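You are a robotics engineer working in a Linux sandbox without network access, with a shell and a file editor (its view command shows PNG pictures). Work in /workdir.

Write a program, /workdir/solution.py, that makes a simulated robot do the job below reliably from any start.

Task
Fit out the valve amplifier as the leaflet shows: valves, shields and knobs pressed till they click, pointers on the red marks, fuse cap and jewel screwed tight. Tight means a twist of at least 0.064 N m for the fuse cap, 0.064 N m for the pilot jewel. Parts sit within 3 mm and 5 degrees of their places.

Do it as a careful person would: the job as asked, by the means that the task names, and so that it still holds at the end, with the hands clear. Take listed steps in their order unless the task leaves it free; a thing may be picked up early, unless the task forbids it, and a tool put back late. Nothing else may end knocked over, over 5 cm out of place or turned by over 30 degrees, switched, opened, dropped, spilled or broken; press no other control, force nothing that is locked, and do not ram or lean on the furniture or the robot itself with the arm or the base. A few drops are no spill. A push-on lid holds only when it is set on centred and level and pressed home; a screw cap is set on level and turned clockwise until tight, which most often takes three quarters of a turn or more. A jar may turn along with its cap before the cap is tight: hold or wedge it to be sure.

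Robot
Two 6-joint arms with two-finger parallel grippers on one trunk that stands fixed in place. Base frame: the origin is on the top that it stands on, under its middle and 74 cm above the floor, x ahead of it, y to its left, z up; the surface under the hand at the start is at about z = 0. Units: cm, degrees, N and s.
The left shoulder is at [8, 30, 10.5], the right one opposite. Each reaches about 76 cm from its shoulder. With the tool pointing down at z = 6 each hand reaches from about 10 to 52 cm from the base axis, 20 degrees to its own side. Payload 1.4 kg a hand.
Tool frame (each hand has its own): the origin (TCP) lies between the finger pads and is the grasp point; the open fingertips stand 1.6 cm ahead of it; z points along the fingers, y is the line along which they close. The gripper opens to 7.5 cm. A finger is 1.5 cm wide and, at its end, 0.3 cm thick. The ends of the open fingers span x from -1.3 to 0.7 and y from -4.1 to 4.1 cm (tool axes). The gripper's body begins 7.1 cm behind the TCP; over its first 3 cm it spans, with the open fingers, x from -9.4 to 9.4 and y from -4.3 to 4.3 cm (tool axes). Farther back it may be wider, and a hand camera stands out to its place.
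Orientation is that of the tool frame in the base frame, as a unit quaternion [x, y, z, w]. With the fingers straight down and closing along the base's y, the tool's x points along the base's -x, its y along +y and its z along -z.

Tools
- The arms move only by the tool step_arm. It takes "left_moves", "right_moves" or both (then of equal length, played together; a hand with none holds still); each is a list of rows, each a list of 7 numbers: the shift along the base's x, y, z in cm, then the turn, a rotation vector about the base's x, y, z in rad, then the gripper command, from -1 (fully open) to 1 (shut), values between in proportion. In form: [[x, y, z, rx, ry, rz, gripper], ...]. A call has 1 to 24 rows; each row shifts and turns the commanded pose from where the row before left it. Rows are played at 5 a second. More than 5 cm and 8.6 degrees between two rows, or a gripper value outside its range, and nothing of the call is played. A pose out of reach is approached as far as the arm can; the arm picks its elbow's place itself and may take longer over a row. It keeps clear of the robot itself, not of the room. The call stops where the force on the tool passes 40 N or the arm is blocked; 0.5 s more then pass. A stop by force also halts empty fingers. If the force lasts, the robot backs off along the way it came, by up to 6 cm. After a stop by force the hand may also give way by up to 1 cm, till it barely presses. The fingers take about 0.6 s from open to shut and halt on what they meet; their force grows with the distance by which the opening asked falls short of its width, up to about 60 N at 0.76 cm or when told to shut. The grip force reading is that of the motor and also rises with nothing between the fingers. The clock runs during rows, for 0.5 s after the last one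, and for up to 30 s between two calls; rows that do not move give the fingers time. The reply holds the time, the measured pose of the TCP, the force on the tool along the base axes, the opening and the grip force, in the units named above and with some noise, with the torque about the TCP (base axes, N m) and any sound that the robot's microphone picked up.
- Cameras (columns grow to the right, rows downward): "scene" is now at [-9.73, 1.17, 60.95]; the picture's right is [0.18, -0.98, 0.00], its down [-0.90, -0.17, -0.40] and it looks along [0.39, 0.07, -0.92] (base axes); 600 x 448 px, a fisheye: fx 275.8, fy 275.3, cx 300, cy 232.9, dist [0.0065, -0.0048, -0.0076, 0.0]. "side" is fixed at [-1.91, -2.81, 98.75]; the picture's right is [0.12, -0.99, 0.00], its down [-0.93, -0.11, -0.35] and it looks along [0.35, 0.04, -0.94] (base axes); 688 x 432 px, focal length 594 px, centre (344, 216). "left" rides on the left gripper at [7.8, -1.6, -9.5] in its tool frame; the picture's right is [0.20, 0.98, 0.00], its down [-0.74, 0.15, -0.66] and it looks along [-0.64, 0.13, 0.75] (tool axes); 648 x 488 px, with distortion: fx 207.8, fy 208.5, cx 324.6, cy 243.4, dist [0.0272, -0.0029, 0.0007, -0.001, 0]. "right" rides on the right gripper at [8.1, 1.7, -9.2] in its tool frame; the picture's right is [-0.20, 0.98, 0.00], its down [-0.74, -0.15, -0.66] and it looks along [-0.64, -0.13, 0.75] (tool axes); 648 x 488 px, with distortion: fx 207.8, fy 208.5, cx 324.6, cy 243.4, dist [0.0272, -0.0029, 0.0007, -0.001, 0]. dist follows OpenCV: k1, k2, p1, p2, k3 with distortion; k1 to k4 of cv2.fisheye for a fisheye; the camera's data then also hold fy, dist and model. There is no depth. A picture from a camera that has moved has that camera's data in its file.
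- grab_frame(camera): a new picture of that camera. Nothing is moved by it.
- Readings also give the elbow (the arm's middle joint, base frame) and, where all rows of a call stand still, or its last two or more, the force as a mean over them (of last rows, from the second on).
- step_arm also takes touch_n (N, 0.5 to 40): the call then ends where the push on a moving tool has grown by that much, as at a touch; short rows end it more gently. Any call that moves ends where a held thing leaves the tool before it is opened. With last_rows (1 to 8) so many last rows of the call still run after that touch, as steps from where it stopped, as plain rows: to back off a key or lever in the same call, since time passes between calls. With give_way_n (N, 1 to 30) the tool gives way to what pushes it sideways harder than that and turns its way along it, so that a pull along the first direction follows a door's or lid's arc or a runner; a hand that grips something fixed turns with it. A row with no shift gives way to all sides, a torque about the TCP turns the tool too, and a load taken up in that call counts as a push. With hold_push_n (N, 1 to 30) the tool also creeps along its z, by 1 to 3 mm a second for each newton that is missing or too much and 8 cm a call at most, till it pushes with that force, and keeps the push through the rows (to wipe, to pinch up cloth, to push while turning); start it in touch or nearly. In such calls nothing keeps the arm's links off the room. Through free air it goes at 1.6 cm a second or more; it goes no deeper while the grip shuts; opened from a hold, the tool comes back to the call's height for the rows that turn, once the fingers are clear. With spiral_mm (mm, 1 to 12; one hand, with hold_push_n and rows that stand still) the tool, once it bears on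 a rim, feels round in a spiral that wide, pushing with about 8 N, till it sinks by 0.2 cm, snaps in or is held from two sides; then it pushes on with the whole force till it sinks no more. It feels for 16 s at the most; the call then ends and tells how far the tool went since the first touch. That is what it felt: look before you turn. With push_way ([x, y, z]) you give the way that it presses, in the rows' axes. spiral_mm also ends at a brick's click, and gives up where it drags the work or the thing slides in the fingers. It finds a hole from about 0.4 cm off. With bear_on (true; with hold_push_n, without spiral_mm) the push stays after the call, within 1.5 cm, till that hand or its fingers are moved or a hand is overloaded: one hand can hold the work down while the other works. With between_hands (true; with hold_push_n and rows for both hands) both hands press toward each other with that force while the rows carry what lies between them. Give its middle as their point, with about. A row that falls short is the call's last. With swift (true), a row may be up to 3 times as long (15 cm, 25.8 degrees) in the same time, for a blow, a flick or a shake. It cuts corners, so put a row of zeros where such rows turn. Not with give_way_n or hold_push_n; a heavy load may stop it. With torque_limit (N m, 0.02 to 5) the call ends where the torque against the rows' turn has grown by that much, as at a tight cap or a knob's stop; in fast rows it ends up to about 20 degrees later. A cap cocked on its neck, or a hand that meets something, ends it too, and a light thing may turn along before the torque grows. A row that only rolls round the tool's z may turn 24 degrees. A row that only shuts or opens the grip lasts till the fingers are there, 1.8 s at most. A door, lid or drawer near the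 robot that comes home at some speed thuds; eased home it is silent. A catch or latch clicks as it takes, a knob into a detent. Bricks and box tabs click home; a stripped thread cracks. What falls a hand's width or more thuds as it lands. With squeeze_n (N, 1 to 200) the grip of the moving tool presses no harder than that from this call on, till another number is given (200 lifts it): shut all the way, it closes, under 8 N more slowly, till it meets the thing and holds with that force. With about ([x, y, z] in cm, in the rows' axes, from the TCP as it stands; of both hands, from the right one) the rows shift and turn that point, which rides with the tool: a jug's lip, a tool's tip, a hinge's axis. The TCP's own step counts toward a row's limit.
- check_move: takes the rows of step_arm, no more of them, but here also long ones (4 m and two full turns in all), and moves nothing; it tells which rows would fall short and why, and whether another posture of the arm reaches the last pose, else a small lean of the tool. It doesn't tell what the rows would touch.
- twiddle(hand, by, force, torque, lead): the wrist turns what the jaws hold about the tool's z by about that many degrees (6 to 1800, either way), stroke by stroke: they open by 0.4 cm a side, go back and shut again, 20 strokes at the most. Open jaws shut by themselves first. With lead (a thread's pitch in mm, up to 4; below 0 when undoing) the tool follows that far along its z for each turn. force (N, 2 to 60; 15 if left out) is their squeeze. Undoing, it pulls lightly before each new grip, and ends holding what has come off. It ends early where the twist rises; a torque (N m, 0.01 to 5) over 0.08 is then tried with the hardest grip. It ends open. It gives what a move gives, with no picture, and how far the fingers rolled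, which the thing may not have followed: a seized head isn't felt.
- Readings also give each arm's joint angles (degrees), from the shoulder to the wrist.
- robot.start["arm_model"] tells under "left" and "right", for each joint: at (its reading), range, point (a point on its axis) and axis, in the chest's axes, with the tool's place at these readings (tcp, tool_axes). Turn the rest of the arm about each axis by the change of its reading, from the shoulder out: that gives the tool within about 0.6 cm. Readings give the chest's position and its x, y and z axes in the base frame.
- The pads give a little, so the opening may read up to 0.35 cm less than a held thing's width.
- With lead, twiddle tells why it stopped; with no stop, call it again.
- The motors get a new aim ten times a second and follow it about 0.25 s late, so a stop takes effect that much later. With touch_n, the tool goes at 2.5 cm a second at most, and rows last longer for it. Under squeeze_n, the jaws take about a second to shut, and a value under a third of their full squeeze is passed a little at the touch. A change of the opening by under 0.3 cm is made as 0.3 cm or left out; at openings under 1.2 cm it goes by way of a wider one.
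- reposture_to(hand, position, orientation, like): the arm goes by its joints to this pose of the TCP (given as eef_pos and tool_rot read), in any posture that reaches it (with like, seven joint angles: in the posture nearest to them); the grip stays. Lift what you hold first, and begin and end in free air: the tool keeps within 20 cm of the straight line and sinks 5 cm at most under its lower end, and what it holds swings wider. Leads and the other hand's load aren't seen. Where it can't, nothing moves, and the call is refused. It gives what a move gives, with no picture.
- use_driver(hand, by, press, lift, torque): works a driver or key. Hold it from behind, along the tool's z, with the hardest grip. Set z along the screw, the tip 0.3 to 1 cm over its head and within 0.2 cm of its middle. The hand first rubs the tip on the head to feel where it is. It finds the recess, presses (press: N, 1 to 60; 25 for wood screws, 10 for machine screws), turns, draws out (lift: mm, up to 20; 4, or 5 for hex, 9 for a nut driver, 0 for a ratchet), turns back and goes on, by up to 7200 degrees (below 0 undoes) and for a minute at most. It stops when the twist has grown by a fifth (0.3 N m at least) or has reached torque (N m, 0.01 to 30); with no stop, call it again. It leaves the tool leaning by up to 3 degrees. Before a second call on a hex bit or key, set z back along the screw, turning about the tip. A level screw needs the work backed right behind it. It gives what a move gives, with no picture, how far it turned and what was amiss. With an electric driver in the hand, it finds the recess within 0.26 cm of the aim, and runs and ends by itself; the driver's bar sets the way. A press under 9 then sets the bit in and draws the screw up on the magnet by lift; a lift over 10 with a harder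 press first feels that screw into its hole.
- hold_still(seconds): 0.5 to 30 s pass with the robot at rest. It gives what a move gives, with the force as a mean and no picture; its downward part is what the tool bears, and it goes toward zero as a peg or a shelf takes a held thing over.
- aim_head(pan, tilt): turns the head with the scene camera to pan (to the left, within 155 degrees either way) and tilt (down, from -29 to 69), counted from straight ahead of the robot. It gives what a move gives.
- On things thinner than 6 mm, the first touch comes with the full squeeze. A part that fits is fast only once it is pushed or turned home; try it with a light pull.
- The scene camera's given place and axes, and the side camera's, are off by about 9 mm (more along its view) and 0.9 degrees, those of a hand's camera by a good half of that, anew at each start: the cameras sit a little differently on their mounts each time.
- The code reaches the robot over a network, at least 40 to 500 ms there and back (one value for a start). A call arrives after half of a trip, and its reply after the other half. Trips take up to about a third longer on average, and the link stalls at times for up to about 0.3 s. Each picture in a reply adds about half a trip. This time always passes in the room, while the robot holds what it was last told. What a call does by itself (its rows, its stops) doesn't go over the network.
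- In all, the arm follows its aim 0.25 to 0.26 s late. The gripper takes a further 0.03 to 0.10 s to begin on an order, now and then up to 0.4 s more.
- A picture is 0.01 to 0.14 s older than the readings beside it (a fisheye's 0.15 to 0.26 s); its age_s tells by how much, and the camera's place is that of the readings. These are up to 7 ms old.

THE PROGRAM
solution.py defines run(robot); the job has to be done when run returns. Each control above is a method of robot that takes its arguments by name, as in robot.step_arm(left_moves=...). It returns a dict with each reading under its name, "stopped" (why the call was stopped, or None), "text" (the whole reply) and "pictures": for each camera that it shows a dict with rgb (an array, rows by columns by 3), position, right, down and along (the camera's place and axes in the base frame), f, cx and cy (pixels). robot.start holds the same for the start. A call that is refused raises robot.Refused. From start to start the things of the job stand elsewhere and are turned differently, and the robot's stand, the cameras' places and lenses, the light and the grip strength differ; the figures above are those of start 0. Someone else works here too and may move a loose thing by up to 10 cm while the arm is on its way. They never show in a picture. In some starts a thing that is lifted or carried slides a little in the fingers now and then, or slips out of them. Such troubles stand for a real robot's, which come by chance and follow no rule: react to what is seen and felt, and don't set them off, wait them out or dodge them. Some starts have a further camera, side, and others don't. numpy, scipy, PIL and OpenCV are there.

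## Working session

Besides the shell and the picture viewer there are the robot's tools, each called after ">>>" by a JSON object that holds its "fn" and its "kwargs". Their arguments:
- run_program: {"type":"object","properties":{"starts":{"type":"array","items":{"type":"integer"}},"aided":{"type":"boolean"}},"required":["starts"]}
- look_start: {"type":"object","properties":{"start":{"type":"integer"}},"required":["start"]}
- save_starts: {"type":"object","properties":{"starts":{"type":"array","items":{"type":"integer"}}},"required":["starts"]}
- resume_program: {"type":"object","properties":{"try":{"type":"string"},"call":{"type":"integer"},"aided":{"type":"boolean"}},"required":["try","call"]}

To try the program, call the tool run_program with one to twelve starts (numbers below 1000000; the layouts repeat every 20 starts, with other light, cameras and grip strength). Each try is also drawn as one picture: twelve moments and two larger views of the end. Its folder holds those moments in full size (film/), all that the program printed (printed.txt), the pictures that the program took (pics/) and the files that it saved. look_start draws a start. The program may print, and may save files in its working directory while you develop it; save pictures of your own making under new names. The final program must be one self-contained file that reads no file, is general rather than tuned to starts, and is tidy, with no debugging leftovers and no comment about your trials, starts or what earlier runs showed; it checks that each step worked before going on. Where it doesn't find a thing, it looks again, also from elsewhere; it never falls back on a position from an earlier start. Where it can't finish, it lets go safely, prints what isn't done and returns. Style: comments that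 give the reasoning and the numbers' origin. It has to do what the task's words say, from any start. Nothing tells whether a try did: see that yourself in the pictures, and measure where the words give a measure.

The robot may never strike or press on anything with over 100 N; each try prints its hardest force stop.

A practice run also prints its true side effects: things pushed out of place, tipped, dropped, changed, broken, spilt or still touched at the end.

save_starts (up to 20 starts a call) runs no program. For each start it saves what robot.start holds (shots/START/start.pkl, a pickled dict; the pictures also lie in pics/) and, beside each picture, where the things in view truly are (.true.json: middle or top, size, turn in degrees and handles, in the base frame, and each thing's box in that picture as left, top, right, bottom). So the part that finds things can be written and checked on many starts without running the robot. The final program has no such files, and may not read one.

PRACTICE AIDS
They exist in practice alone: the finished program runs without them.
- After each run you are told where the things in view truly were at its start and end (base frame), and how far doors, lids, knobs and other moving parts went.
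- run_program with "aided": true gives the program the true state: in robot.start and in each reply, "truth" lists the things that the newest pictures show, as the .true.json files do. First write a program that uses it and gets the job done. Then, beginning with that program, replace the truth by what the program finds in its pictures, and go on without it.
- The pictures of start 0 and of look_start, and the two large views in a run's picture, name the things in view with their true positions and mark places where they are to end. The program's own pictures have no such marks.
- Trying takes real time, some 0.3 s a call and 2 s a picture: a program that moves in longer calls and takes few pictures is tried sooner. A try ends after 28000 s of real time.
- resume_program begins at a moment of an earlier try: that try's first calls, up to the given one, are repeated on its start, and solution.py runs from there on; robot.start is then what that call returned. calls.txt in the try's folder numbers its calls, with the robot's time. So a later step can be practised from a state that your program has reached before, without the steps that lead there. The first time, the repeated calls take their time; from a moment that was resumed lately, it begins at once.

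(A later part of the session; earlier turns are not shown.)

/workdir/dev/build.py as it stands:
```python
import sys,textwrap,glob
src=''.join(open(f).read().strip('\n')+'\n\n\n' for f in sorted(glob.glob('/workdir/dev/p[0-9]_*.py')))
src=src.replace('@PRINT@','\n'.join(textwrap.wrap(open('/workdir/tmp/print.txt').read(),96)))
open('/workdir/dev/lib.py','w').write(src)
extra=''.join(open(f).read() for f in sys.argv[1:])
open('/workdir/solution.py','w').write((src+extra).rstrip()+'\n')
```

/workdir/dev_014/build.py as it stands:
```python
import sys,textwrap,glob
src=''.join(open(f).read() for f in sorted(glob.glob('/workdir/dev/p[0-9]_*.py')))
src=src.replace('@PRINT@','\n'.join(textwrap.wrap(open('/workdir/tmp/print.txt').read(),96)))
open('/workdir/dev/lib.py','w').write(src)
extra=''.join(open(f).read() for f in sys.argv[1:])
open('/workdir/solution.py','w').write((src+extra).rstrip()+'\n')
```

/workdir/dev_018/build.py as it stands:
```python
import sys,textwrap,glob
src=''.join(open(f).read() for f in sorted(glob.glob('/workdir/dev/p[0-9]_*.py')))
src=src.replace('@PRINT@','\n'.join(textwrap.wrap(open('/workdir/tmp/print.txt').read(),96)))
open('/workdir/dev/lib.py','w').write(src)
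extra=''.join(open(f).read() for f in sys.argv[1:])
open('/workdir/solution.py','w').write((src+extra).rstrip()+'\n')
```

```bash
cd /workdir; sed -n 1300,1640p solution.py
```

```text
# The leaflet's steps in their order. The red marks lie toward +x from the shafts.
STEPS = ([(RECTIFIER, OCTALS[0])] + [(POWER, seat) for seat in OCTALS[1:]]
         + [(kind, seat) for kind in (PREAMP, SHIELD) for seat in NOVALS]
         + [(FUSE, FUSE_HOLDER), (CAP, FUSE_HOLDER), (JEWEL, PILOT)]
         + [(KNOB, seat) for seat in SHAFTS])
SCREWED = (CAP, JEWEL)
THREAD, THREAD_TURN = 0.2, 720  # they sink that far in that many degrees: the pitch is 1 mm
# Radius and height of what stands on the bare panel.
FITTINGS = {FUSE_HOLDER: (1.05, 1.7), PILOT: (1.05, 1.4), **dict.fromkeys(OCTALS, (1.8, 1.2)),
            **dict.fromkeys(NOVALS, (1.25, 0.8)), **dict.fromkeys(SHAFTS, (0.5, 1.35))}
BARE_PANEL = [np.array([-6.5, y, 0]) for y in (-12.5, -9.5, 9.5, 12.5)]  # room to set a part down
TALLEST = POWER.ground + POWER.length + 0.2  # no loose part reaches higher

# Poses of the left hand for looking, as (place, tilt, heading); the right one's are mirrored.
PANEL_STANDS = [([-2, 9, 9.5], 15, 0), ([-2, 4, 8], 10, -60), ([-2, 4, 8], 10, 35),
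                ([-5, 2, 7], 28, -25), ([-1, 2, 6], 15, -20)]
SURVEY_STANDS = [([-2, 19, 8], 28, 25), ([-3, 27, 8], 15, 0), ([0, 34, 8], 22, -25)]
SEARCH_STANDS = [([5, 25, 9], 20, 20), ([-5, 36, 9], 10, 30)]

# How a part may have moved between the pads: forward, up its axis, and swung about them (rad).
SLIPS = np.array(list(itertools.product(np.arange(-9, 10) / 10, np.arange(-22, 9) / 10,
                                        np.radians(np.arange(-15, 16, 3)))))
# The edge score that a slip has to win by: a grasp is good to about 2 mm and 2 degrees, but a real
# slide may be of any length.
SLIP_TOLL = np.minimum(SLIPS ** 2 @ [0.3, 0.3, 10], 0.1 + 0.3 * np.abs(SLIPS[:, 2]))


def seat_under(place):
    return next((seat for seat in FITTINGS if np.linalg.norm(place[:2] - seat) < 1), None)


def spacing(part, other):
    """The level distance between two parts."""
    return np.linalg.norm(part.frame[:2, 3] - other.frame[:2, 3])


class Job:
    def __init__(self, robot):
        self.robot, start = robot, robot.start
        arms = {side: Arm(start, side) for side in ("left", "right")}
        seats = {side: inverse(read_pose(start, side)) @ View(start["pictures"][side]).given
                 for side in arms}
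        self.calibration, self.obstacles = Calibration(arms, seats), Obstacles()
        self.obstacles.posts = {seat: (*seat, *size) for seat, size in FITTINGS.items()}
        self.hands = [Hand(robot, side, self.calibration, self.obstacles) for side in arms]
        self.hands[0].other, self.hands[1].other = self.hands[::-1]
        self.steps = list(STEPS)  # those that are left
        self.loose = []    # the parts that have been found and aren't fitted yet
        self.doubted = []  # finds that a close look didn't bear out
        self.spots = []    # where parts stood on the bare mat: known to be level ground
        self.seen_by = {}  # for each kind, the hand on whose side it waits
        self.turned = dict.fromkeys(SCREWED, 0.0)  # degrees by which they have been screwed in

    def hand_at(self, y):
        return self.hands[int(y < 0)]

    # ----- getting to know the bench -----

    def find_chassis(self):
        """Roughly, by the head camera: anywhere that both arms can work on it.

        Two thirds of its edges have to show: the table's or the leaflet's can stand in for half.
        """
        grid = level_grid((18, 46), (-18, 18), PANEL_HEIGHT, 2)
        frames = np.vstack([upright(grid, degrees) for degrees in range(-15, 16, 3)])
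        for pan, tilt in ((0, 60), (15, 50), (-15, 50)):
            self.robot.aim_head(pan=pan, tilt=tilt)
            view = View(self.robot.grab_frame(camera="scene")["pictures"]["scene"])
            agreed = CHASSIS.evidence(view, frames, hide_nothing, 1.5)[0]
            if agreed.max() > 0.65 * CHASSIS.size:
                found = frames[agreed.argmax()]
                self.calibration.set_chassis(*found[:2, 3], heading_of(found), spread=2.0)
                return
        raise Failed("the amplifier isn't in sight")

    def calibrate(self, hand):
        """Looks at the panel from postures like those of the work; from high up till it is read."""
        views = []
        for (x, y, z), tilt, heading in PANEL_STANDS:
            z = z if any(view.marks for view in views) else 9.5
            with contextlib.suppress(Failed):  # three of the five will do
                hand.travel(hand.aimed([x, y, z], tilt, heading))
                views.append(hand.look())
        if sum(view.marks > 10 for view in views) < 3:
            raise Failed(f"the {hand.side} camera can't read the panel")
        self.calibration.learn_fingertips(hand.side, views)

    def survey(self, hand, missing=None):
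        """Finds the loose parts on this hand's side of the chassis anew.

        It searches the mat. For a missing kind it looks from other places too, and searches the
        table round the mat as well.
        """
        for part in [part for part in self.loose if part.frame[1, 3] * hand.sign > 16]:
            self.forget(part)
        self.obstacles.posts[hand.side] = (0, 30 * hand.sign, 13, TALLEST)  # whatever stands there
        hand.opening, views = WIDE_OPEN, []
        for stand in SURVEY_STANDS + (SEARCH_STANDS if missing else []):
            hand.travel(hand.aimed(*stand))
            views.append(hand.look())
        del self.obstacles.posts[hand.side]
        needed = dict.fromkeys(kind for kind, _ in self.steps)
        areas = [(kind, (-11, 14), 39, kind.ground) for kind in needed if kind is not missing]
        if missing:  # a shield is tall enough to fall over when it is moved
            kinds = [missing] + [FALLEN] * (missing is SHIELD)
            areas += [(kind, (-17, 17), 45, z) for kind in kinds for z in (kind.ground, TABLE_Z)]
        finds = []
        for kind, ahead, aside, z in areas:
            grid = level_grid(ahead, sorted([17 * hand.sign, aside * hand.sign]), z, 4)
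            hide = self.hiding(kind, grid[0, 0], list(self.obstacles.posts))
            finds += find_parts(views, kind, grid, hide)
        self.adopt(finds)
        self.seen_by.update({find.kind: hand for find in finds if find in self.loose})

    def adopt(self, finds):
        """Keeps the best finds, one for each place and no more of a kind than are still needed.

        The small fuse also fits pieces of the bigger parts, so these choose first.
        """
        for find in sorted(finds, key=lambda find: (find.kind is FUSE, -find.score)):
            reach = find.kind.becomes.radius + 0.3
            taken = any(spacing(find, part) < reach + part.kind.becomes.radius
                        for part in self.loose)
            doubted = any(part.kind is find.kind and spacing(find, part) < 1
                          for part in self.doubted)
            if find.score > find.kind.least_score and not taken and not doubted:
                self.stand(find, find.frame)
                same = [part for part in self.loose if part.serves_as(find.kind)]
                if len(same) > sum(find.serves_as(kind) for kind, _ in self.steps):
                    self.forget(min(same, key=lambda part: part.score))

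    def stand(self, part, frame):
        """Notes that a loose part stands there."""
        part.frame = frame
        if part not in self.loose:
            self.loose.append(part)
        radius = 1.9 if part.kind is KNOB else part.kind.radius  # out to the pointer's tip
        self.obstacles.posts[part] = (*frame[:2, 3], radius, frame[2, 3] + part.kind.length)

    def forget(self, part):
        """Notes that a part no longer stands loose; gives the post that it was."""
        self.loose.remove(part)
        return self.obstacles.posts.pop(part)

    def prepare(self):
        for hand in self.hands:  # straight up first: the fingers may begin between the valves
            stations = [hand.joints] + [hand.lifted(hand.joints, height, 0) for height in (2, 5)]
            hand.move(hand.path_through([joints for joints in stations if joints is not None]))
            self.obstacles.posts[hand.side] = (0, 30 * hand.sign, 18, TALLEST)  # until the survey
        self.find_chassis()
        for hand in self.hands:
            self.calibrate(hand)
            self.survey(hand)

    # ----- choosing postures -----

    def jaw_gap(self, hand, kind, tools, ground, skip):
        """The gap round the open jaws at these poses; the fingertips may come near the ground."""
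        points = hand_points(kind.opening())
        ground = max(ground, RACK_Z if kind.racked else MAT_Z)
        least = np.where(points[:, 2] > -0.5, ground + 1.2, -np.inf)
        points = np.array([carry(tool, points) for tool in tools])
        points[..., 2] = np.maximum(points[..., 2], least)
        return hand.gap(points.reshape(-1, 3), skip)

    def best_heading(self, hand, kind, held, foot, heights, skip, headings=None):
        """A merit and the heading at which the hand best brings a part's foot to these heights.

        It takes 3 mm round the open jaws and 3 degrees of room in the joints, for the arm's lag.
        Beyond that a cm of gap counts as 30 degrees of room, or as 150 of turn from straight out.
        """
        outward, options = hand.outward(foot), []
        jaws = inverse(held)[:3, 1]
        twist = np.degrees(np.arctan2(-jaws[0], jaws[1]))  # the hand's heading on the part
        for heading in outward - twist + np.arange(-90, 91, 10) if headings is None else headings:
            tools = [standing(foot, z, heading) @ inverse(held) for z in heights]
            gap = self.jaw_gap(hand, kind, tools, min(heights), skip)
            if gap > 0.3:
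                merit = min(gap, 1.2) - abs(wrap(heading + twist - outward)) / 150
                options.append((merit, heading, tools))
        best = (-np.inf, None)
        for merit, heading, tools in sorted(options, key=lambda option: -option[0]):
            if merit + 0.5 <= best[0]:  # no room in the joints can make up for it
                break
            room = min(hand.arm.room(hand.joints_for(tool)) for tool in tools)
            if room > 3 and merit + min(room, 15) / 30 > best[0]:
                best = (merit + min(room, 15) / 30, heading)
        return best

    def heading_to_set(self, hand, kind, held, seat):
        """A merit and the part's heading in its seat; only a knob's is given, by its red mark."""
        heights, headings = (kind.home, kind.rim + 2.2), [0] if kind is KNOB else None
        return self.best_heading(hand, kind, held, [*seat, 0], heights, [seat], headings)

    def spot_to_park(self, hand, part, kind, held):
        """A merit, and a pose to set the part down at from where a fresh grip can take it."""
        after, best = kind.becomes, (-np.inf, None)
        fresh = inverse(after.grip(-15 if after is FALLEN else 25))
        for spot in [] if kind.racked else BARE_PANEL + self.spots:
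            if self.obstacles.gap(spot + after.hull() + UP * 2, [part]) < 1.5:
                continue
            heights, turns = spot[2] + np.array([0, 2]), hand.outward(spot) + np.arange(-90, 91, 15)
            for headings in turns[:, None] if after.twists else [None]:  # it binds both grips
                where = (spot, heights, [part], headings)
                again = self.best_heading(hand, after, fresh, *where)[0]
                if again > best[0]:
                    merit, heading = self.best_heading(hand, kind, held, *where)
                    if min(merit, again) > best[0]:
                        best = (min(merit, again), standing(spot, spot[2], heading))
        return best

    def plan(self, part, seat):
        """How best to take a part: hand, kind of grip, tilt, twist and the part's heading.

        A grip with which it can be fitted comes first; failing that, one with which it can be
        parked where it is easier to get at; failing that, None. A steep grip is the surer one.
        """
        kind, foot, best = part.kind, part.frame[:3, 3], (-np.inf, None)
        hands = [hand for hand in self.hands if foot[1] * hand.sign > -16]
        where = (foot, foot[2] + np.array([0, 3]), [seat_under(foot)],
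                 [heading_of(part.frame)] if kind.twists else None)
        ways = [] if kind is FALLEN else [(False, kind, range(0, 50, 5))]
        ways += [(True, kind, range(-30, 55, 5))]
        ways += [(True, way, range(-20, 35, 10)) for way in (SKIRT, BY_SIDE, BY_ENDS)
                 if way.becomes is kind]
        post = self.obstacles.posts.pop(part)
        for parking, way, tilts in ways:
            grips = itertools.product(hands, sorted(tilts, key=abs), way.twists or [0])
            for hand, tilt, twist in grips:
                held, toll = inverse(way.grip(tilt, twist)), abs(tilt) / 80
                merit, heading = self.best_heading(hand, way, held, *where)
                if merit - toll > best[0]:
                    onward = (self.spot_to_park(hand, part, way, held @ way.foot()) if parking
                              else self.heading_to_set(hand, way, held, seat))
                    if min(merit, onward[0]) - toll > best[0]:
                        best = (min(merit, onward[0]) - toll, (hand, way, tilt, twist, heading))
            if best[1]:
                break
        self.obstacles.posts[part] = post
        return best[1]

    def screwing_arc(self, hand, kind, seat):
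        """The least tilt that leaves the hand a stroke of 60 degrees, and the stroke's headings."""
        headings = hand.outward([*seat, 0]) + np.arange(75, -76, -7.5)  # clockwise
        for tilt in (10, 15, 20, 25, 30, 35):
            tools = [standing(seat, kind.home, heading) @ kind.grip(tilt) for heading in headings]
            free = [self.jaw_gap(hand, kind, [tool], 0, [seat]) > 0.8
                    and hand.arm.room(hand.joints_for(tool)) > 4 for tool in tools]
            arcs = [headings[first:first + 9] for first in range(len(headings) - 8)
                    if all(free[first:first + 9])]
            if arcs:
                return tilt, arcs[len(arcs) // 2]
        raise Failed(f"there is no room to turn the {kind.name}")

    # ----- seeing a part from close by -----

    def hiding(self, kind, place, skip=()):
        """A test for the points of a part there that its socket, other things or fingers hide."""
        seat, floor = seat_under(place), RACK_Z if kind.racked else -np.inf
        if seat and kind.radius < FITTINGS[seat][0]:
            floor = FITTINGS[seat][1]

        def hide(points, view):
            eye = view.frame[:3, 3]
            hidden = (points[..., 2] < floor) | self.obstacles.hide(points, eye, [seat, *skip])
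            for tool, width in view.fingers:
                hidden |= behind_fingers(points, eye, tool, width)
            return hidden
        return hide

    def sight(self, views, part, reach, depths=(0,)):
        """The pose of a standing part within `reach` cm of where it should be, and its score."""
        kind, (x, y, z) = part.kind, part.frame[:3, 3]
        shape, hide = kind.at_rest, self.hiding(kind, part.frame[:3, 3], [part])
        grid = np.array([level_grid((x - reach, x + reach), (y - reach, y + reach), z + depth, 10)
                         for depth in depths])
        turns = heading_of(part.frame) + (np.arange(-18, 19, 6) if kind.twists else np.zeros(1))
        frames = np.vstack([upright(grid, degrees) for degrees in turns])
        found = frames[shape.score(views, frames, hide, 1.0).argmax()]
        cover = np.diag([0.4, 0.4, 0.15, 0.01, 0.01, 0.1 if kind.twists else 0.001]) ** 2
        found = shape.fit(views, found, cover, hide)
        score = shape.score(views, found[None], hide)[0]
        return standing(found[:2, 3], found[2, 3], heading_of(found)), score

    def has_left(self, view, part):
        """Whether a part that the view should show plainly isn't at its place.

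        A false alarm costs a survey, so its score has to be as low as half that of a poor find.
        """
        (x, y, z), shape = part.frame[:3, 3], part.kind.at_rest
        grid = level_grid((x - 0.7, x + 0.7), (y - 0.7, y + 0.7), z, 7)
        hide = self.hiding(part.kind, part.frame[:3, 3], [part])
        agreed, shown = shape.evidence(view, upright(grid, heading_of(part.frame)), hide, 1.0)
        return shown.min() > 0.3 * shape.size and (agreed / shown).max() < 0.23

    def watch(self, holder, tools, seat, tried):
        """Brings the other hand's camera to where it sees the held part best; gives that place.

        Best is unhidden, square to the holder's own camera, near, and away from the places `tried`.
        The watcher's fingers point 40 degrees past the part, so they hide neither it nor the print.
        """
        watcher, frame = holder.other, tools[0] @ holder.held
        target, shape = frame[:3, 3] * [1, 1, 0], holder.part.kind.shape
        own_eye = (tools[0] @ self.calibration.seat(holder.side))[:3, 3] * [1, 1, 0]
        places, options = itertools.product(range(20, 111, 15), (19, 23, 27), (11, 14, 17)), []
        for bearing, distance, height in places:
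            way = yaw(-watcher.sign * bearing)[:, 0]
            eye = target - way * distance + UP * height
            points = carry(frame, shape.edges(carry(inverse(frame), [eye]))[0][0])
            hidden = self.obstacles.hide(points, eye, [seat])
            hidden |= behind_fingers(points, eye, tools[0], holder.width)
            merit = (0.5 * abs(np.cross(way, unit(target - own_eye))[2]) - hidden.mean()
                     - np.hypot(distance, height) / 50
                     - sum(np.exp(-np.linalg.norm(eye - other) / 6) for other in tried))
            axes = pointing(30, -watcher.sign * (bearing - 40))
            goal = pose(eye - axes @ self.calibration.seat(watcher.side)[:3, 3], axes)
            options.append((merit, eye, goal))
        watcher.opening = 1.5
        postures = [holder.joints] + [holder.need_joints(tool) for tool in tools]
        for _, eye, goal in sorted(options, key=lambda option: -option[0]):
            if watcher.gap(carry(goal, hand_points(watcher.opening))) > 2:
                joints = watcher.joints_for(goal)
                if (watcher.arm.room(joints) > 3
                        and all(watcher.apart(joints, others) > 3 for others in postures)
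                        and (path := watcher.way_to(joints))):
                    watcher.move(path)
                    return eye
        raise Failed(f"the {watcher.side} hand finds no place to watch from")

    def measure(self, hand, seat):
        """Where the held part's foot truly is, by both cameras; corrects the pose it is held in.

        The pads fix it across the jaws; along them it may have slid or swung. Edges behind it can
        feign that in one pair of pictures, so the scores add up from look to look, the older ones
        fading. An edge point in sight costs 0.15, so that hiding behind a finger gains nothing.
        """
        kind, views = hand.part.kind, [hand.other.look(), hand.look()]
        tool, hide = hand.true(), self.hiding(kind, np.array(seat))
        start, pads, across = tool @ hand.grasped, carry(tool, [0, 0, kind.ahead]), tool[:3, 1]
        slopes = np.array([[*start[:3, 0], 0, 0, 0], [*start[:3, 2], 0, 0, 0],
                           [*np.cross(across, start[:3, 3] - pads), *across]])
```

```bash
cd /workdir; sed -n 1640,1950p solution.py
```

```text
                           [*np.cross(across, start[:3, 3] - pads), *across]])
        frames = np.array([nudged(start, step) for step in SLIPS @ slopes])
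        agreed, shown = sum(kind.shape.evidence(view, frames, hide, 0.8) for view in views)
        scores = (agreed - 0.15 * shown) / (2 * kind.shape.size) - SLIP_TOLL
        hand.belief = 0.7 * hand.belief + scores
        # The fine fit may add half a step of SLIPS, and the error of the cameras' own places.
        cover = (slopes.T @ np.diag([0.12, 0.12, 0.025]) ** 2 @ slopes
                 + np.diag([0.12] * 3 + [0.012] * 3) ** 2)
        found = kind.shape.fit(views, frames[hand.belief.argmax()], cover, hide)
        hand.held = inverse(tool) @ found
        return found[:3, 3]

    # ----- handling -----

    def search_for(self, kind):
        """The loose parts of a kind; while none is known, the hands look for them by turns."""
        hands = sorted(self.hands, key=lambda hand: hand is not self.seen_by.get(kind)) * 2
        while not (parts := [part for part in self.loose if part.serves_as(kind)]):
            if not hands:
                self.doubted.clear()  # the next search gives them another chance
                raise Failed(f"no {kind.name} is in sight")
            self.survey(hands.pop(0), kind)
        return parts

    def take(self, kind, seat):
        """Picks up a part of this kind; gives the hand that holds it."""
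        for attempt in range(5):
            # The inner ones first: they are in the way of the others.
            for part in sorted(self.search_for(kind), key=lambda part: abs(part.frame[1, 3])):
                if plan := self.plan(part, seat):
                    if self.grasp(part, *plan, wary=attempt == 0):
                        return plan[0]
                    break
            else:  # what bars the way may not be there, nor may the part
                if attempt > 0:
                    self.doubted.append(part)
                self.survey(self.hand_at(part.frame[1, 3]))
        raise Failed(f"the {kind.name} couldn't be picked up")

    def is_as_known(self, hand, part, reach, wary):
        """Whether a look from close by shows the part within `reach` cm; notes its exact place.

        Someone may have moved it, or (which a `wary` hand checks) a neighbour into the hand's way.
        """
        view = hand.look()
        found, score = self.sight([view], part, reach)
        if score < 0.32:  # less than a find needs, since it is known what to expect where
            self.doubted.append(part)
            self.forget(part)
            return False
        self.stand(part, found)
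        near = [other for other in self.loose if other is not part and spacing(part, other) < 16]
        return not (wary and any(self.has_left(view, other) for other in near))

    def grasp(self, part, hand, kind, tilt, twist, heading, wary):
        """Looks at the part from just above it, takes it and lifts it; False if it wasn't taken."""
        over = kind.length - kind.tips  # that much higher, the fingertips are level with its top
        part.frame = standing(part.frame[:2, 3], part.frame[2, 3], heading)

        def tool(rise=0):
            return hand.leaned(raised(part.frame, rise) @ kind.grip(tilt, twist))

        hand.opening = kind.opening()
        hand.travel(tool(over + 2.2))
        if known := self.is_as_known(hand, part, 1.5, wary):
            hand.settle(tool(over + 0.6), 0.12)
            known = self.is_as_known(hand, part, 0.4, wary)
        if known:
            hand.slide(tool())
            hand.grip(0, kind.squeeze)
        if not known or not hand.holds(kind):
            hand.grip(kind.opening())
            hand.slide(tool(over + 2.2))
            self.survey(hand)
            return False
        hand.part, part.kind = part, kind
        hand.held = inverse(hand.true()) @ part.frame @ kind.foot()
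        hand.held[1, 3] = 0  # the jaws have centred it
        hand.grasped = hand.held
        self.forget(part)
        x, y, z = place = part.frame[:3, 3]
        if z < RACK_Z and kind.racked:
            self.obstacles.posts[x, y] = (x, y, 3, RACK_Z)  # its piece of the rack
        elif z < RACK_Z and kind.shape is not FALLEN.shape:
            self.spots.append(place)
        hand.slide(tool(kind.rim + 1.5 if seat_under(place) else 3))
        return True

    def let_go(self, hand, frame):
        """Opens the jaws and lifts them off the part, which then counts as standing at `frame`."""
        part, tool = hand.part, hand.true()
        hand.part = hand.held = None
        hand.grip(part.kind.opening())
        part.kind = part.kind.becomes
        self.stand(part, frame)
        above = hand.leaned(raised(tool, part.kind.length - part.kind.tips + 1.4))
        try:
            hand.slide(above)
        except Failed:  # the robot takes a brushing finger for a hold, and stops where that ends
            hand.slide(above)

    def set_down(self, hand, spot):
        """Stands the held part there. It aims 5 mm too deep, so that it is down for certain."""
        def tool(rise):
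            return raised(spot, rise) @ inverse(hand.held)

        hand.travel(tool(3.5))
        hand.settle(tool(2 if hand.part.kind.racked else 0.8), 0.15)
        hand.slide(tool(-0.5), 0.3)
        self.let_go(hand, spot)

    def set_on(self, hand, seat, heading):
        """Lowers the held part into its seat as far as it goes without a push.

        It is centred to a millimetre just over the rim. The sockets' chamfers take up the rest; the
        threads and the shafts have less play than that, so on their rim the robot feels its way in.
        """
        kind = hand.part.kind

        def tool(z):
            return standing(seat, z, heading) @ inverse(hand.held)

        def miss():
            hand.look()
            foot = (hand.true() @ hand.held)[:3, 3]
            return np.linalg.norm(foot[:2] - seat), foot[2] - kind.entered

        hand.travel(tool(kind.rim + 2.2))
        eyes = []
        for _ in range(3):
            hand.belief = 0  # a touch on the seat may have moved the part
            eyes.append(self.watch(hand, [tool(kind.rim + 1.2), tool(kind.entered)], seat, eyes))
            hand.settle(tool(kind.rim + 1.2), 0.15, tries=2)
            self.measure(hand, seat)
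            for _ in range(4):
                hand.settle(tool(kind.rim + 0.3), 0.06)
                if np.linalg.norm(self.measure(hand, seat)[:2] - seat) < 0.1:
                    break
            hand.slide(tool(kind.entered - 0.8), 0.4)  # the soft arm makes a few newtons of that
            aside, above = miss()
            if aside < 0.3 and 0 < above < 1.3:
                hand.feel_in()
                aside, above = miss()
            if aside < 0.25 and above < 0:
                return
            hand.slide(tool(kind.rim + 1.2))
        raise Failed(f"the {kind.name} doesn't go into its seat")

    def press_home(self, hand, seat, heading):
        """Pushes harder step by step until the click, then eases off; push fits take up to 45 N."""
        kind = hand.part.kind

        def tool(z=None):
            z = (hand.true() @ hand.held)[2, 3] if z is None else z
            return standing(seat, z, heading) @ inverse(hand.held)

        for newtons in range(8, 48, 3):
            if hand.clicks or not hand.press(tool(), [newtons - 1.5, newtons]):
                break
        if not hand.stopped:
            hand.press(tool(), np.linspace(newtons - 3, 0, 4)[1:])
        if not hand.clicks:
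            hand.slide(tool(kind.rim + 1.2))
            raise Failed(f"the {kind.name} doesn't click")

    def tighten(self, kind, seat):
        """Screws the part in about its own axis, in strokes of 60 degrees.

        A stroke ends where the torque has grown by 0.1 N m, half as much again as the 0.064 that is
        asked; the pads slip at about 0.2, which spares the thread. The part is tight when two
        strokes running end so near the thread's end. Before that it is the fingertips that catch
        on the base, so the next grip is a millimetre higher.
        """
        hand = self.hand_at(seat[1])
        hand.other.step_back()
        tilt, headings = self.screwing_arc(hand, kind, seat)
        over = kind.length - kind.tips

        def tool(heading, rise):
            return standing(seat, kind.home + THREAD + rise, heading) @ kind.grip(tilt)

        hand.opening = kind.opening()
        hand.travel(tool(headings[-1], over + 2))
        hand.look()
        hand.settle(tool(headings[-1], over + 0.6), 0.1)
        hand.look()
        hand.slide(tool(headings[-1], 0.4))  # the hand sinks that much once its joints turn back
        stops, tight = 0, False
        for _ in range(24):
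            beyond = self.turned[kind] - THREAD_TURN
            early = beyond < -120
            stroke = [hand.need_joints(tool(heading, 0.1 * stops * early)) for heading in headings]
            hand.arrive(stroke[::-1] + stroke[:1], 0.12, 3)
            # If it turns on and on, the pads slip and need a harder squeeze.
            hand.grip(0, kind.squeeze + float(np.clip((beyond - 120) / 20, 0, 30)))
            gripped, before = hand.holds(kind), heading_of(hand.read)
            if gripped:
                stops = 0 if hand.play_joints(stroke[1:], torque_limit=0.1) else stops + 1
                self.turned[kind] += wrap(before - heading_of(hand.read))
            hand.grip(kind.opening())
            tight = gripped and not early and stops >= 2
            if tight or not gripped or stops >= 4:
                break
        hand.slide(hand.leaned(raised(hand.true(), over + 1.5)))
        if not tight:
            raise Failed(f"the {kind.name} doesn't screw tight")

    # ----- one step of the leaflet -----

    def fetch(self, kind, seat):
        """The hand that holds a part for this seat, and the part's heading there.

        A part that can't get there in its first grip is set down and taken anew, by either hand.
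        """
        for _ in range(4):
            hand = next((hand for hand in self.hands if hand.part), None) or self.take(kind, seat)
            heading = self.heading_to_set(hand, kind, hand.held, seat)[1]
            if heading is not None and hand.part.kind is kind:
                return hand, heading
            spot = self.spot_to_park(hand, hand.part, hand.part.kind, hand.held)[1]
            self.set_down(hand, hand.part.frame if spot is None else spot)
        raise Failed(f"the {kind.name} can't be brought to its seat")

    def fit(self, kind, seat):
        """One go at a step. A part that isn't right stays a loose one, to be taken off again."""
        hand, heading = self.fetch(kind, seat)
        part, pushed = hand.part, kind not in (FUSE, *SCREWED)
        hand.clicks = 0
        self.set_on(hand, seat, heading)
        if pushed:
            self.press_home(hand, seat, heading)
        self.let_go(hand, standing(seat, kind.home + THREAD * (kind in SCREWED), 0))
        found, score = self.sight([hand.other.look(), hand.look()], part, 0.3, (0, 0.3, 0.6))
        if kind is KNOB and abs(heading_of(found)) > 3.5:  # 5 degrees, less the cameras' error
            self.stand(part, found)
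            raise Failed("the pointer isn't on its red mark")
        if not pushed and score < 0.15:  # no click tells of these, and little of the fuse shows
            self.forget(part)
            raise Failed(f"the {kind.name} hasn't stayed in its seat")
        self.obstacles.posts[seat] = self.forget(part)

    # ----- the whole -----

    def recover(self):
        """Brings the hands up into free air after a mishap."""
        for hand in self.hands:
            with contextlib.suppress(Failed):
                if hand.has_lost_part():
                    hand.part = hand.held = None
                    hand.grip(1.5)
                higher = hand.lifted(hand.joints, 3, 0)
                if hand.true()[2, 3] < 6 and higher is not None:
                    hand.move(hand.path_through([hand.joints, higher]))

    def insist(self, action, *arguments):
        """Has up to four goes at an action."""
        for goes_left in (3, 2, 1, 0):
            try:
                return action(*arguments)
            except Failed as trouble:
                if not goes_left:
                    raise
                print(f"Trying again: {trouble}.")
                self.recover()

    def work(self):
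        self.insist(self.prepare)
        while self.steps:
            kind, seat = self.steps[0]
            self.insist(self.fit, kind, seat)
            if kind in SCREWED:
                self.insist(self.tighten, kind, seat)
            del self.steps[0]

    def put_away(self, hand):
        """Sets the held part back where it came from, or else down on any free spot."""
        try:
            self.set_down(hand, hand.part.frame)
        except Failed:
            self.recover()
            if hand.part:
                spot = self.spot_to_park(hand, hand.part, hand.part.kind, hand.held)[1]
                self.set_down(hand, hand.part.frame if spot is None else spot)

    def withdraw(self):
        """Lets go of what a hand still holds and takes both hands away from the amplifier."""
        self.recover()
        for hand in sorted(self.hands, key=lambda hand: hand.part is None):
            with contextlib.suppress(Failed):
                if hand.part:
                    self.put_away(hand)
                if self.calibration.located():  # else there is no telling where the way is clear
                    hand.step_back()


def run(robot):
    job = Job(robot)
    try:
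        job.work()
    except (Failed, robot.Refused) as trouble:
        print(f"Giving up: {trouble}.")
    job.withdraw()
    undone = ", ".join(kind.name for kind, _ in job.steps)
    print(f"Not done: {undone}." if undone else "All parts are fitted.")
```

```bash
cd /workdir; python3 dev/build.py dev/dbg.py; wc -l solution.py; cat dev/dbg.py | head -130
```

```text
2070 solution.py


import pickle, traceback, time
np.set_printoptions(precision=2,suppress=True,linewidth=200)
OUT=open('out.txt','w');LOG=[]
KINDS={'rectifier valve':RECTIFIER,'power valve':POWER,'preamp valve':PREAMP,'valve shield':SHIELD,'mains fuse':FUSE,'fuse cap':CAP,'pilot jewel':JEWEL,'pointer knob':KNOB}
NOM={'rectifier valve':[(2,24.5)],'power valve':[(8.5,24.5),(8.5,31)],'preamp valve':[(9,-23.5-5*k) for k in range(3)],'valve shield':[(1.5,-21.5-6.2*k) for k in range(3)]}
class D: clock=0;truth=None;T=None;n=0;job=None;reply=None;views=[];flex=False
def P(*a): __builtins__['print']('%5.0f'%D.clock,*a,file=OUT,flush=True) if isinstance(__builtins__,dict) else __builtins__.print('%5.0f'%D.clock,*a,file=OUT,flush=True)
def print(*a):
    import builtins;P('PRINT',*a);builtins.print(*a)
def true_chassis(truth):
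    t=truth[0];c=np.array(t['centre'][:2]);a=t['yaw']+90;num=den=0
    for t in truth[1:]:
        if t['name'] not in NOM: continue
        p=(np.array(t['centre'][:2])-c)@yaw(a)[:2,:2];n=min(map(np.array,NOM[t['name']]),key=lambda n:np.linalg.norm(n-p))
        num+=n[0]*p[1]-n[1]*p[0];den+=n@n
    return pose([*c,PANEL_HEIGHT],yaw(a+np.degrees(num/(den or 1))))
def things(truth):
    out=[]
    for t in (truth or []) if D.T is not None else []:
        if t['name'] in KINDS:
            k=KINDS[t['name']];p=carry(inverse(D.T),t['centre'])-UP*k.length/2;a=wrap(t['yaw']+90-heading_of(D.T))
            if k is KNOB: p=p-yaw(a)[:,0]*.2
            out.append((k,p,a,t['tilt']))
    return out
def nearest(kind,p):
    c=[t for t in things(D.truth) if t[0] is kind.becomes.becomes]
    return min(c,key=lambda t:np.linalg.norm(t[1]-p)) if c else None
class Spy:
    def __init__(s,r): s.r=r;s.start=r.start;s.Refused=r.Refused
    def __getattr__(s,n):
        def f(**k):
            D.n+=1
            try: r=getattr(s.r,n)(**k)
            except s.Refused as e: P('   ! refused',D.n,n,e);raise
            D.clock=r.get('clock',D.clock)
            if n=='grab_frame': D.truth=r.get('truth');D.pic=k['camera']
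            else:
                D.reply=r;LOG.append(dict(what='call',n=D.n,name=n,clock=D.clock,**{x:r.get(x) for sd in('left','right') for x in(sd+'_eef_pos',sd+'_contact_force',sd+'_moment',sd+'_gripper_width')}))
            x=[l[:150] for l in r['text'].splitlines() if not l.startswith(('left_','right_','clock','chest','head','left joints','right joints','stops so far'))]
            if x and (n!='grab_frame' or 'heard' in r['text']): P('   !',D.n,n,x)
            return r
        return f
def wrapm(cls,name):
    def deco(f):
        old=getattr(cls,name);setattr(cls,name,lambda self,*a,**k:f(old,self,*a,**k))
    return deco
@wrapm(Hand,'look')
def _(old,self):
    v=old(self);v.n=D.n;v.side=self.side;D.views=D.views[-4:]+[v]
    LOG.append(dict(what='view',n=D.n,side=self.side,given=v.given,frame=v.frame,marks=v.marks,fingers=v.fingers,truth=[(k.name,p,a,t) for k,p,a,t in things(D.truth)],posts=D.job.obstacles.table(()),clock=D.clock))
    return v
@wrapm(Hand,'arrive')
def _(old,self,path,*a,**k):
    n=D.n;old(self,path,*a,**k);P('    settle x%d'%(D.n-n),step_between(self.arm.forward(path[-1]),self.read)[:3],'lead',self.lead)
@wrapm(Hand,'press')
def _(old,h,goal,forces):
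    r=old(h,goal,forces);P('    press %.0f'%forces[-1],(h.true()@h.held)[:3,3],np.array(D.reply[h.side+'_contact_force']),h.width,h.clicks)
    if D.flex and r and round(forces[-1]) in(14,20,26,32):
        c=h.calibration;saved=c.state.copy(),c.cover.copy(),dict(c.last_seen);before=h.true();rest=np.arange(51)[c.FIRST[h.side]:][c.REST]
        c.cover[rest,rest]+=np.r_[[.7]*3,[.05]*3]**2;v=h.look();after=h.true();c.state,c.cover,c.last_seen=saved
        tip=(h.arm.forward(h.joints)@h.held)[:3,3];t=nearest(h.part.kind,(after@h.held)[:3,3])
        P('    flex',v.marks,step_between(before,after)*[1,1,1,57.3,57.3,57.3],t and t[1:])
        LOG.append(dict(what='flex',kind=h.part.kind.name,side=h.side,marks=v.marks,before=before,after=after,held=h.held,N=forces[-1],force=D.reply[h.side+'_contact_force'],Jtip=h.arm.jacobian(h.joints,tip),Jtool=h.arm.jacobian(h.joints,h.read[:3,3]),chassis=c.chassis(),clicks=h.clicks,sag=c.state[c.FIRST[h.side]:][c.SAG],truth=t and t[1:]))
    return r
def report(tag,job,views,kind,found,expected,score):
    t=nearest(kind,found[:3,3])
    P('  ',tag,D.n,'marks',[v.marks for v in views],'score',score,'at',found[:3,3],'moved',found[:3,3]-expected[:3,3],'tilt %.1f'%np.degrees(np.arccos(min(found[2,2],1))),'yaw %.1f'%heading_of(found),
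      *(('| err',found[:3,3]-t[1],'tilt',t[3],'yaw %.1f'%t[2]) if t else ()))
    LOG.append(dict(what=tag,views=[v.n for v in views],kind=kind.name,found=found,expected=expected,score=score,truth=t and t[1:],hands=[(h.side,h.true(),h.held,h.width) for h in job.hands]))
@wrapm(Job,'sight')
def _(old,self,views,part,*a):
    f,s=old(self,views,part,*a);report('sight' if len(views)==1 else 'check',self,views,part.kind,f,part.frame,round(float(s),2));return f,s
@wrapm(Job,'measure')
def _(old,self,hand,seat):
    held=hand.held;r=old(self,hand,seat);k=hand.part.kind;f=hand.true()@hand.held;hide=self.hiding(k,np.array(seat))
    report('measure',self,D.views[-2:],k,f,hand.true()@held,np.r_[[k.shape.score([v],f[None],hide)[0] for v in D.views[-2:]],SLIPS[hand.belief.argmax()]*[1,1,57.3]]);return r
@wrapm(Job,'grasp')
def _(old,self,part,hand,kind,tilt,twist,heading,wary):
    P(' grasp',hand.side,tilt,round(heading),'SPARE %d'%twist if kind.becomes is not kind else '',part.frame[:3,3]);r=old(self,part,hand,kind,tilt,twist,heading,wary);P(' grasped',r,D.n,hand.width)
    if r: LOG.append(dict(what='grasped',kind=part.kind.name,n=D.n,truth=None,hands=[(h.side,h.true(),h.held,h.width) for h in self.hands]))
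    return r
@wrapm(Job,'has_left')
def _(old,self,view,part):
    r=old(self,view,part)
    if r: t=nearest(part.kind,part.frame[:3,3]);P('  has left',view.n,part.kind.name,part.frame[:3,3],t and t[1])
    return r
@wrapm(Job,'adopt')
def _(old,self,finds):
    old(self,finds);seen={};D.views=D.views[-(5 if any(f.frame[2,3]<-6 for f in finds) else 3):]
    for l in LOG[-19:]:
        if l['what']=='view' and l['n'] in [v.n for v in D.views]:
            for t in l['truth']: seen[t[0],tuple(t[1].round())]=t
    LOG.append(dict(what='survey',views=[v.n for v in D.views],truth=list(seen.values()),finds=[(f.kind.name,f.frame,f.score,f in self.loose) for f in finds]))
    P('survey',D.n,[v.marks for v in D.views],'; '.join('%s%s %s %.2f'%('' if f in self.loose else '~',('FALLEN%d'%heading_of(f.frame) if f.kind is FALLEN else f.kind.name.replace('valve','').strip()),f.frame[:2,3].round(1),f.score) for f in sorted(finds,key=lambda f:-f.score) if f in self.loose or f.score>.42))
@wrapm(Job,'fit')
def _(old,self,kind,seat):
    P('==',kind.name,seat,'call',D.n,'cpu %.0f'%time.process_time());return old(self,kind,seat)
@wrapm(Job,'tighten')
def _(old,self,kind,seat):
    P('== tighten',D.n);n=len(LOG)
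    try: old(self,kind,seat)
    finally:
        h=self.hands[seat[1]<0];P('   mz',np.array([l[h.side+'_moment'][2] for l in LOG[n:] if l['what']=='call' and abs(l[h.side+'_gripper_width']-2)<.3][1::2]))
        if D.T is not None: h.look();t=nearest(kind,np.array([*seat,0]));P('   after',t and t[1:])
@wrapm(Job,'set_down')
def _(old,self,hand,spot):
    P(' set_down',D.n,spot[:3,3],round(heading_of(spot)));old(self,hand,spot)
@wrapm(Job,'recover')
def _(old,self):
    P(' recover',D.n,[(h.true()[:3,3],h.width) for h in self.hands])
    if D.T is not None:
        for cam in('left','right','scene'):
            self.robot.grab_frame(camera=cam);P('   truth',cam,[(k.name,p,round(a),t) for k,p,a,t in things(D.truth) if t>3 or k is self.steps[0][0]] if self.steps else '')
    old(self)
@wrapm(Job,'__init__')
def _(old,self,robot):
    if 'truth' in robot.start: D.T=true_chassis(robot.start['truth'])
    old(self,Spy(robot));D.job=self
_run=run
def run(robot):
    try: _run(robot)
    except Exception: P(traceback.format_exc());raise
    finally: P('END',D.n,'cpu %.0f'%time.process_time());pickle.dump(LOG,open('log.pkl','wb'))
```

>>> {"fn": "run_program", "kwargs": {"starts": [44,45,46,47], "aided": true}}

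```text
start 44: the program ran to its end; ended at 1307 s after 639 calls; force stops 0; side effects: none; picture: runs/021_start44/film.png
truly, at the start (base frame, cm): amplifier chassis middle [32.5, 2.0, 6.4], turned -90.0 degrees; mains fuse middle [34.5, 33.0, 2.7], turned -90.0 degrees; rectifier valve middle [34.5, 26.5, 5.6], turned -90.0 degrees; power valve middle [41.0, 33.0, 6.3], turned -90.0 degrees; power valve middle [41.0, 26.5, 6.3], turned -90.0 degrees; preamp valve middle [41.5, -21.5, 3.8], turned -90.0 degrees; preamp valve middle [41.5, -26.5, 3.8], turned -90.0 degrees; preamp valve middle [41.5, -31.5, 3.8], turned -90.0 degrees; valve shield middle [34.0, -19.5, 4.0], turned -90.0 degrees; valve shield middle [34.0, -25.7, 4.0], turned -90.0 degrees; valve shield middle [34.0, -31.9, 4.0], turned -90.0 degrees; fuse cap middle [26.8, 32.0, 2.5], turned -90.0 degrees; pilot jewel middle [26.8, 25.5, 2.1], turned -90.0 degrees; pointer knob middle [27.0, -19.1, 2.2], turned -55.0 degrees; pointer knob middle [26.9, -25.6, 2.2], turned -140.0 degrees; pointer knob middle [27.0, -31.5, 2.2], turned -75.0 degrees
truly, at the end (base frame, cm): amplifier chassis middle [32.5, 2.0, 6.4], turned -90.0 degrees; rectifier valve middle [37.3, 7.8, 10.5], turned -159.0 degrees; power valve middle [37.3, -3.8, 11.2], turned -174.0 degrees; power valve middle [37.3, 2.0, 11.2], turned -147.0 degrees; preamp valve middle [32.1, 7.8, 9.3], turned -71.0 degrees; preamp valve middle [32.1, 2.0, 9.3], turned -85.0 degrees; preamp valve middle [32.1, -3.8, 9.3], turned -71.0 degrees; valve shield middle [32.1, 7.8, 9.4], turned -86.0 degrees; valve shield middle [32.1, 2.0, 9.4], turned -89.0 degrees; valve shield middle [32.1, -3.8, 9.4], turned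 -61.0 degrees; fuse cap middle [30.3, 14.2, 8.8], turned -108.0 degrees; pilot jewel middle [30.3, -10.2, 7.8], turned -125.0 degrees; pointer knob middle [27.4, 7.8, 7.9], turned -90.0 degrees; pointer knob middle [27.4, 2.0, 7.9], turned -91.0 degrees; pointer knob middle [27.4, -3.8, 7.9], turned -90.0 degrees; amplifier job board middle [34.0, 2.0, 1.5], turned -90.0 degrees
All parts are fitted.

start 45: the program ran to its end; ended at 1508 s after 702 calls; force stops 0; side effects: none; picture: runs/021_start45/film.png
truly, at the start (base frame, cm): amplifier chassis middle [27.5, -2.6, 6.4], turned -91.0 degrees; mains fuse middle [30.2, 28.3, 2.7], turned -91.0 degrees; rectifier valve middle [30.1, 21.8, 5.6], turned -91.0 degrees; power valve middle [36.7, 28.1, 6.3], turned -91.0 degrees; power valve middle [36.6, 21.6, 6.3], turned -91.0 degrees; preamp valve middle [35.9, -26.4, 3.8], turned -91.0 degrees; preamp valve middle [35.8, -31.4, 3.8], turned -91.0 degrees; preamp valve middle [35.6, -36.4, 3.8], turned -91.0 degrees; valve shield middle [28.4, -24.2, 4.0], turned -91.0 degrees; valve shield middle [28.3, -30.4, 4.0], turned -91.0 degrees; valve shield middle [28.1, -36.6, 4.0], turned -91.0 degrees; fuse cap middle [22.5, 27.5, 2.5], turned -91.0 degrees; pilot jewel middle [22.3, 21.0, 2.1], turned -91.0 degrees; pointer knob middle [21.4, -23.6, 2.2], turned -56.0 degrees; pointer knob middle [21.2, -30.1, 2.2], turned -141.0 degrees; pointer knob middle [21.2, -36.0, 2.2], turned -76.0 degrees
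truly, at the end (base frame, cm): amplifier chassis middle [27.5, -2.6, 6.4], turned -91.0 degrees; rectifier valve middle [32.4, 3.0, 10.5], turned -159.0 degrees; power valve middle [32.1, -8.6, 11.2], turned -163.0 degrees; power valve middle [32.3, -2.8, 11.2], turned -146.0 degrees; preamp valve middle [27.2, 3.2, 9.3], turned -71.0 degrees; preamp valve middle [27.1, -2.6, 9.3], turned -76.0 degrees; preamp valve middle [26.9, -8.4, 9.3], turned -72.0 degrees; valve shield middle [27.2, 3.2, 9.4], turned -98.0 degrees; valve shield middle [27.1, -2.6, 9.4], turned -47.0 degrees; valve shield middle [26.9, -8.4, 9.4], turned -17.0 degrees; fuse cap middle [25.6, 9.6, 8.8], turned -116.0 degrees; pilot jewel middle [25.0, -14.8, 7.8], turned -110.0 degrees; pointer knob middle [22.3, -8.3, 7.9], turned -92.0 degrees; pointer knob middle [22.6, 3.3, 7.9], turned -92.0 degrees; pointer knob middle [22.4, -2.5, 7.9], turned -92.0 degrees; amplifier job board middle [29.0, -2.7, 1.5], turned -91.0 degrees
All parts are fitted.

start 46: the program ran to its end; ended at 1236 s after 679 calls; force stops 1, the hardest at 40 N; side effects: none; picture: runs/021_start46/film.png
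truly, at the start (base frame, cm): amplifier chassis middle [32.5, 2.0, 6.4], turned -90.0 degrees; mains fuse middle [34.5, 33.0, 2.7], turned -90.0 degrees; rectifier valve middle [34.5, 26.5, 5.6], turned -90.0 degrees; power valve middle [41.0, 33.0, 6.3], turned -90.0 degrees; power valve middle [41.0, 26.5, 6.3], turned -90.0 degrees; preamp valve middle [41.5, -21.5, 3.8], turned -90.0 degrees; preamp valve middle [41.5, -26.5, 3.8], turned -90.0 degrees; preamp valve middle [41.5, -31.5, 3.8], turned -90.0 degrees; valve shield middle [34.0, -19.5, 4.0], turned -90.0 degrees; valve shield middle [34.0, -25.7, 4.0], turned -90.0 degrees; valve shield middle [34.0, -31.9, 4.0], turned -90.0 degrees; fuse cap middle [26.8, 32.0, 2.5], turned -90.0 degrees; pilot jewel middle [26.8, 25.5, 2.1], turned -90.0 degrees; pointer knob middle [27.0, -19.1, 2.2], turned -55.0 degrees; pointer knob middle [26.9, -25.6, 2.2], turned -140.0 degrees; pointer knob middle [27.0, -31.5, 2.2], turned -75.0 degrees
truly, at the end (base frame, cm): amplifier chassis middle [32.5, 2.0, 6.4], turned -90.0 degrees; rectifier valve middle [37.3, 7.8, 10.5], turned -148.0 degrees; power valve middle [37.3, -3.8, 11.2], turned -173.0 degrees; power valve middle [37.3, 2.0, 11.2], turned -145.0 degrees; preamp valve middle [32.1, 7.8, 9.3], turned -77.0 degrees; preamp valve middle [32.1, 2.0, 9.3], turned -74.0 degrees; preamp valve middle [32.1, -3.8, 9.3], turned -81.0 degrees; valve shield middle [32.1, 7.8, 9.4], turned -86.0 degrees; valve shield middle [32.1, 2.0, 9.4], turned -89.0 degrees; valve shield middle [32.1, -3.8, 9.4], turned -60.0 degrees; fuse cap middle [30.3, 14.2, 8.8], turned -126.0 degrees; pilot jewel middle [30.3, -10.2, 7.8], turned -156.0 degrees; pointer knob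 middle [27.4, 7.8, 7.9], turned -91.0 degrees; pointer knob middle [27.4, 2.0, 7.9], turned -91.0 degrees; pointer knob middle [27.4, -3.8, 7.9], turned -91.0 degrees; amplifier job board middle [34.0, 2.0, 1.5], turned -90.0 degrees
All parts are fitted.

start 47: the program ran to its end; ended at 872 s after 489 calls; force stops 0; side effects: none; picture: runs/021_start47/film.png
truly, at the start (base frame, cm): amplifier chassis middle [28.2, 1.7, 6.4], turned -92.0 degrees; mains fuse middle [31.2, 32.7, 2.7], turned -92.0 degrees; rectifier valve middle [31.0, 26.2, 5.6], turned -92.0 degrees; power valve middle [37.7, 32.4, 6.3], turned -92.0 degrees; power valve middle [37.5, 25.9, 6.3], turned -92.0 degrees; preamp valve middle [36.4, -22.0, 3.8], turned -92.0 degrees; preamp valve middle [36.2, -27.0, 3.8], turned -92.0 degrees; preamp valve middle [36.1, -32.0, 3.8], turned -92.0 degrees; valve shield middle [29.0, -19.8, 4.0], turned -92.0 degrees; valve shield middle [28.8, -26.0, 4.0], turned -92.0 degrees; valve shield middle [28.6, -32.2, 4.0], turned -92.0 degrees; fuse cap middle [23.5, 31.9, 2.5], turned -92.0 degrees; pilot jewel middle [23.3, 25.4, 2.1], turned -92.0 degrees; pointer knob middle [22.0, -19.1, 2.2], turned -57.0 degrees; pointer knob middle [21.7, -25.6, 2.2], turned -142.0 degrees; pointer knob middle [21.6, -31.6, 2.2], turned -77.0 degrees
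truly, at the end (base frame, cm): amplifier chassis middle [28.2, 1.7, 6.4], turned -92.0 degrees; rectifier valve middle [33.2, 7.4, 10.5], turned -154.0 degrees; power valve middle [32.8, -4.2, 11.2], turned -171.0 degrees; power valve middle [33.0, 1.6, 11.2], turned -142.0 degrees; preamp valve middle [28.0, 7.5, 9.3], turned -86.0 degrees; preamp valve middle [27.8, 1.7, 9.3], turned -90.0 degrees; preamp valve middle [27.6, -4.0, 9.3], turned -77.0 degrees; valve shield middle [28.0, 7.5, 9.4], turned -96.0 degrees; valve shield middle [27.8, 1.7, 9.4], turned -89.0 degrees; valve shield middle [27.6, -4.0, 9.4], turned -65.0 degrees; fuse cap middle [26.4, 14.0, 8.8], turned -127.0 degrees; pilot jewel middle [23.2, 25.5, 2.1], turned -91.0 degrees; pointer knob middle [22.0, -19.1, 2.2], turned -57.0 degrees; pointer knob middle [21.7, -25.6, 2.2], turned -142.0 degrees; pointer knob middle [21.6, -31.6, 2.2], turned -77.0 degrees; amplifier job board middle [29.7, 1.7, 1.5], turned -92.0 degrees
Trying again: the left arm was stopped: out of reach.
Trying again: the left arm was stopped: out of reach.
Trying again: the left arm was stopped: out of reach.
Giving up: the left arm was stopped: out of reach.
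Not done: pilot jewel, pointer knob, pointer knob, pointer knob.
```

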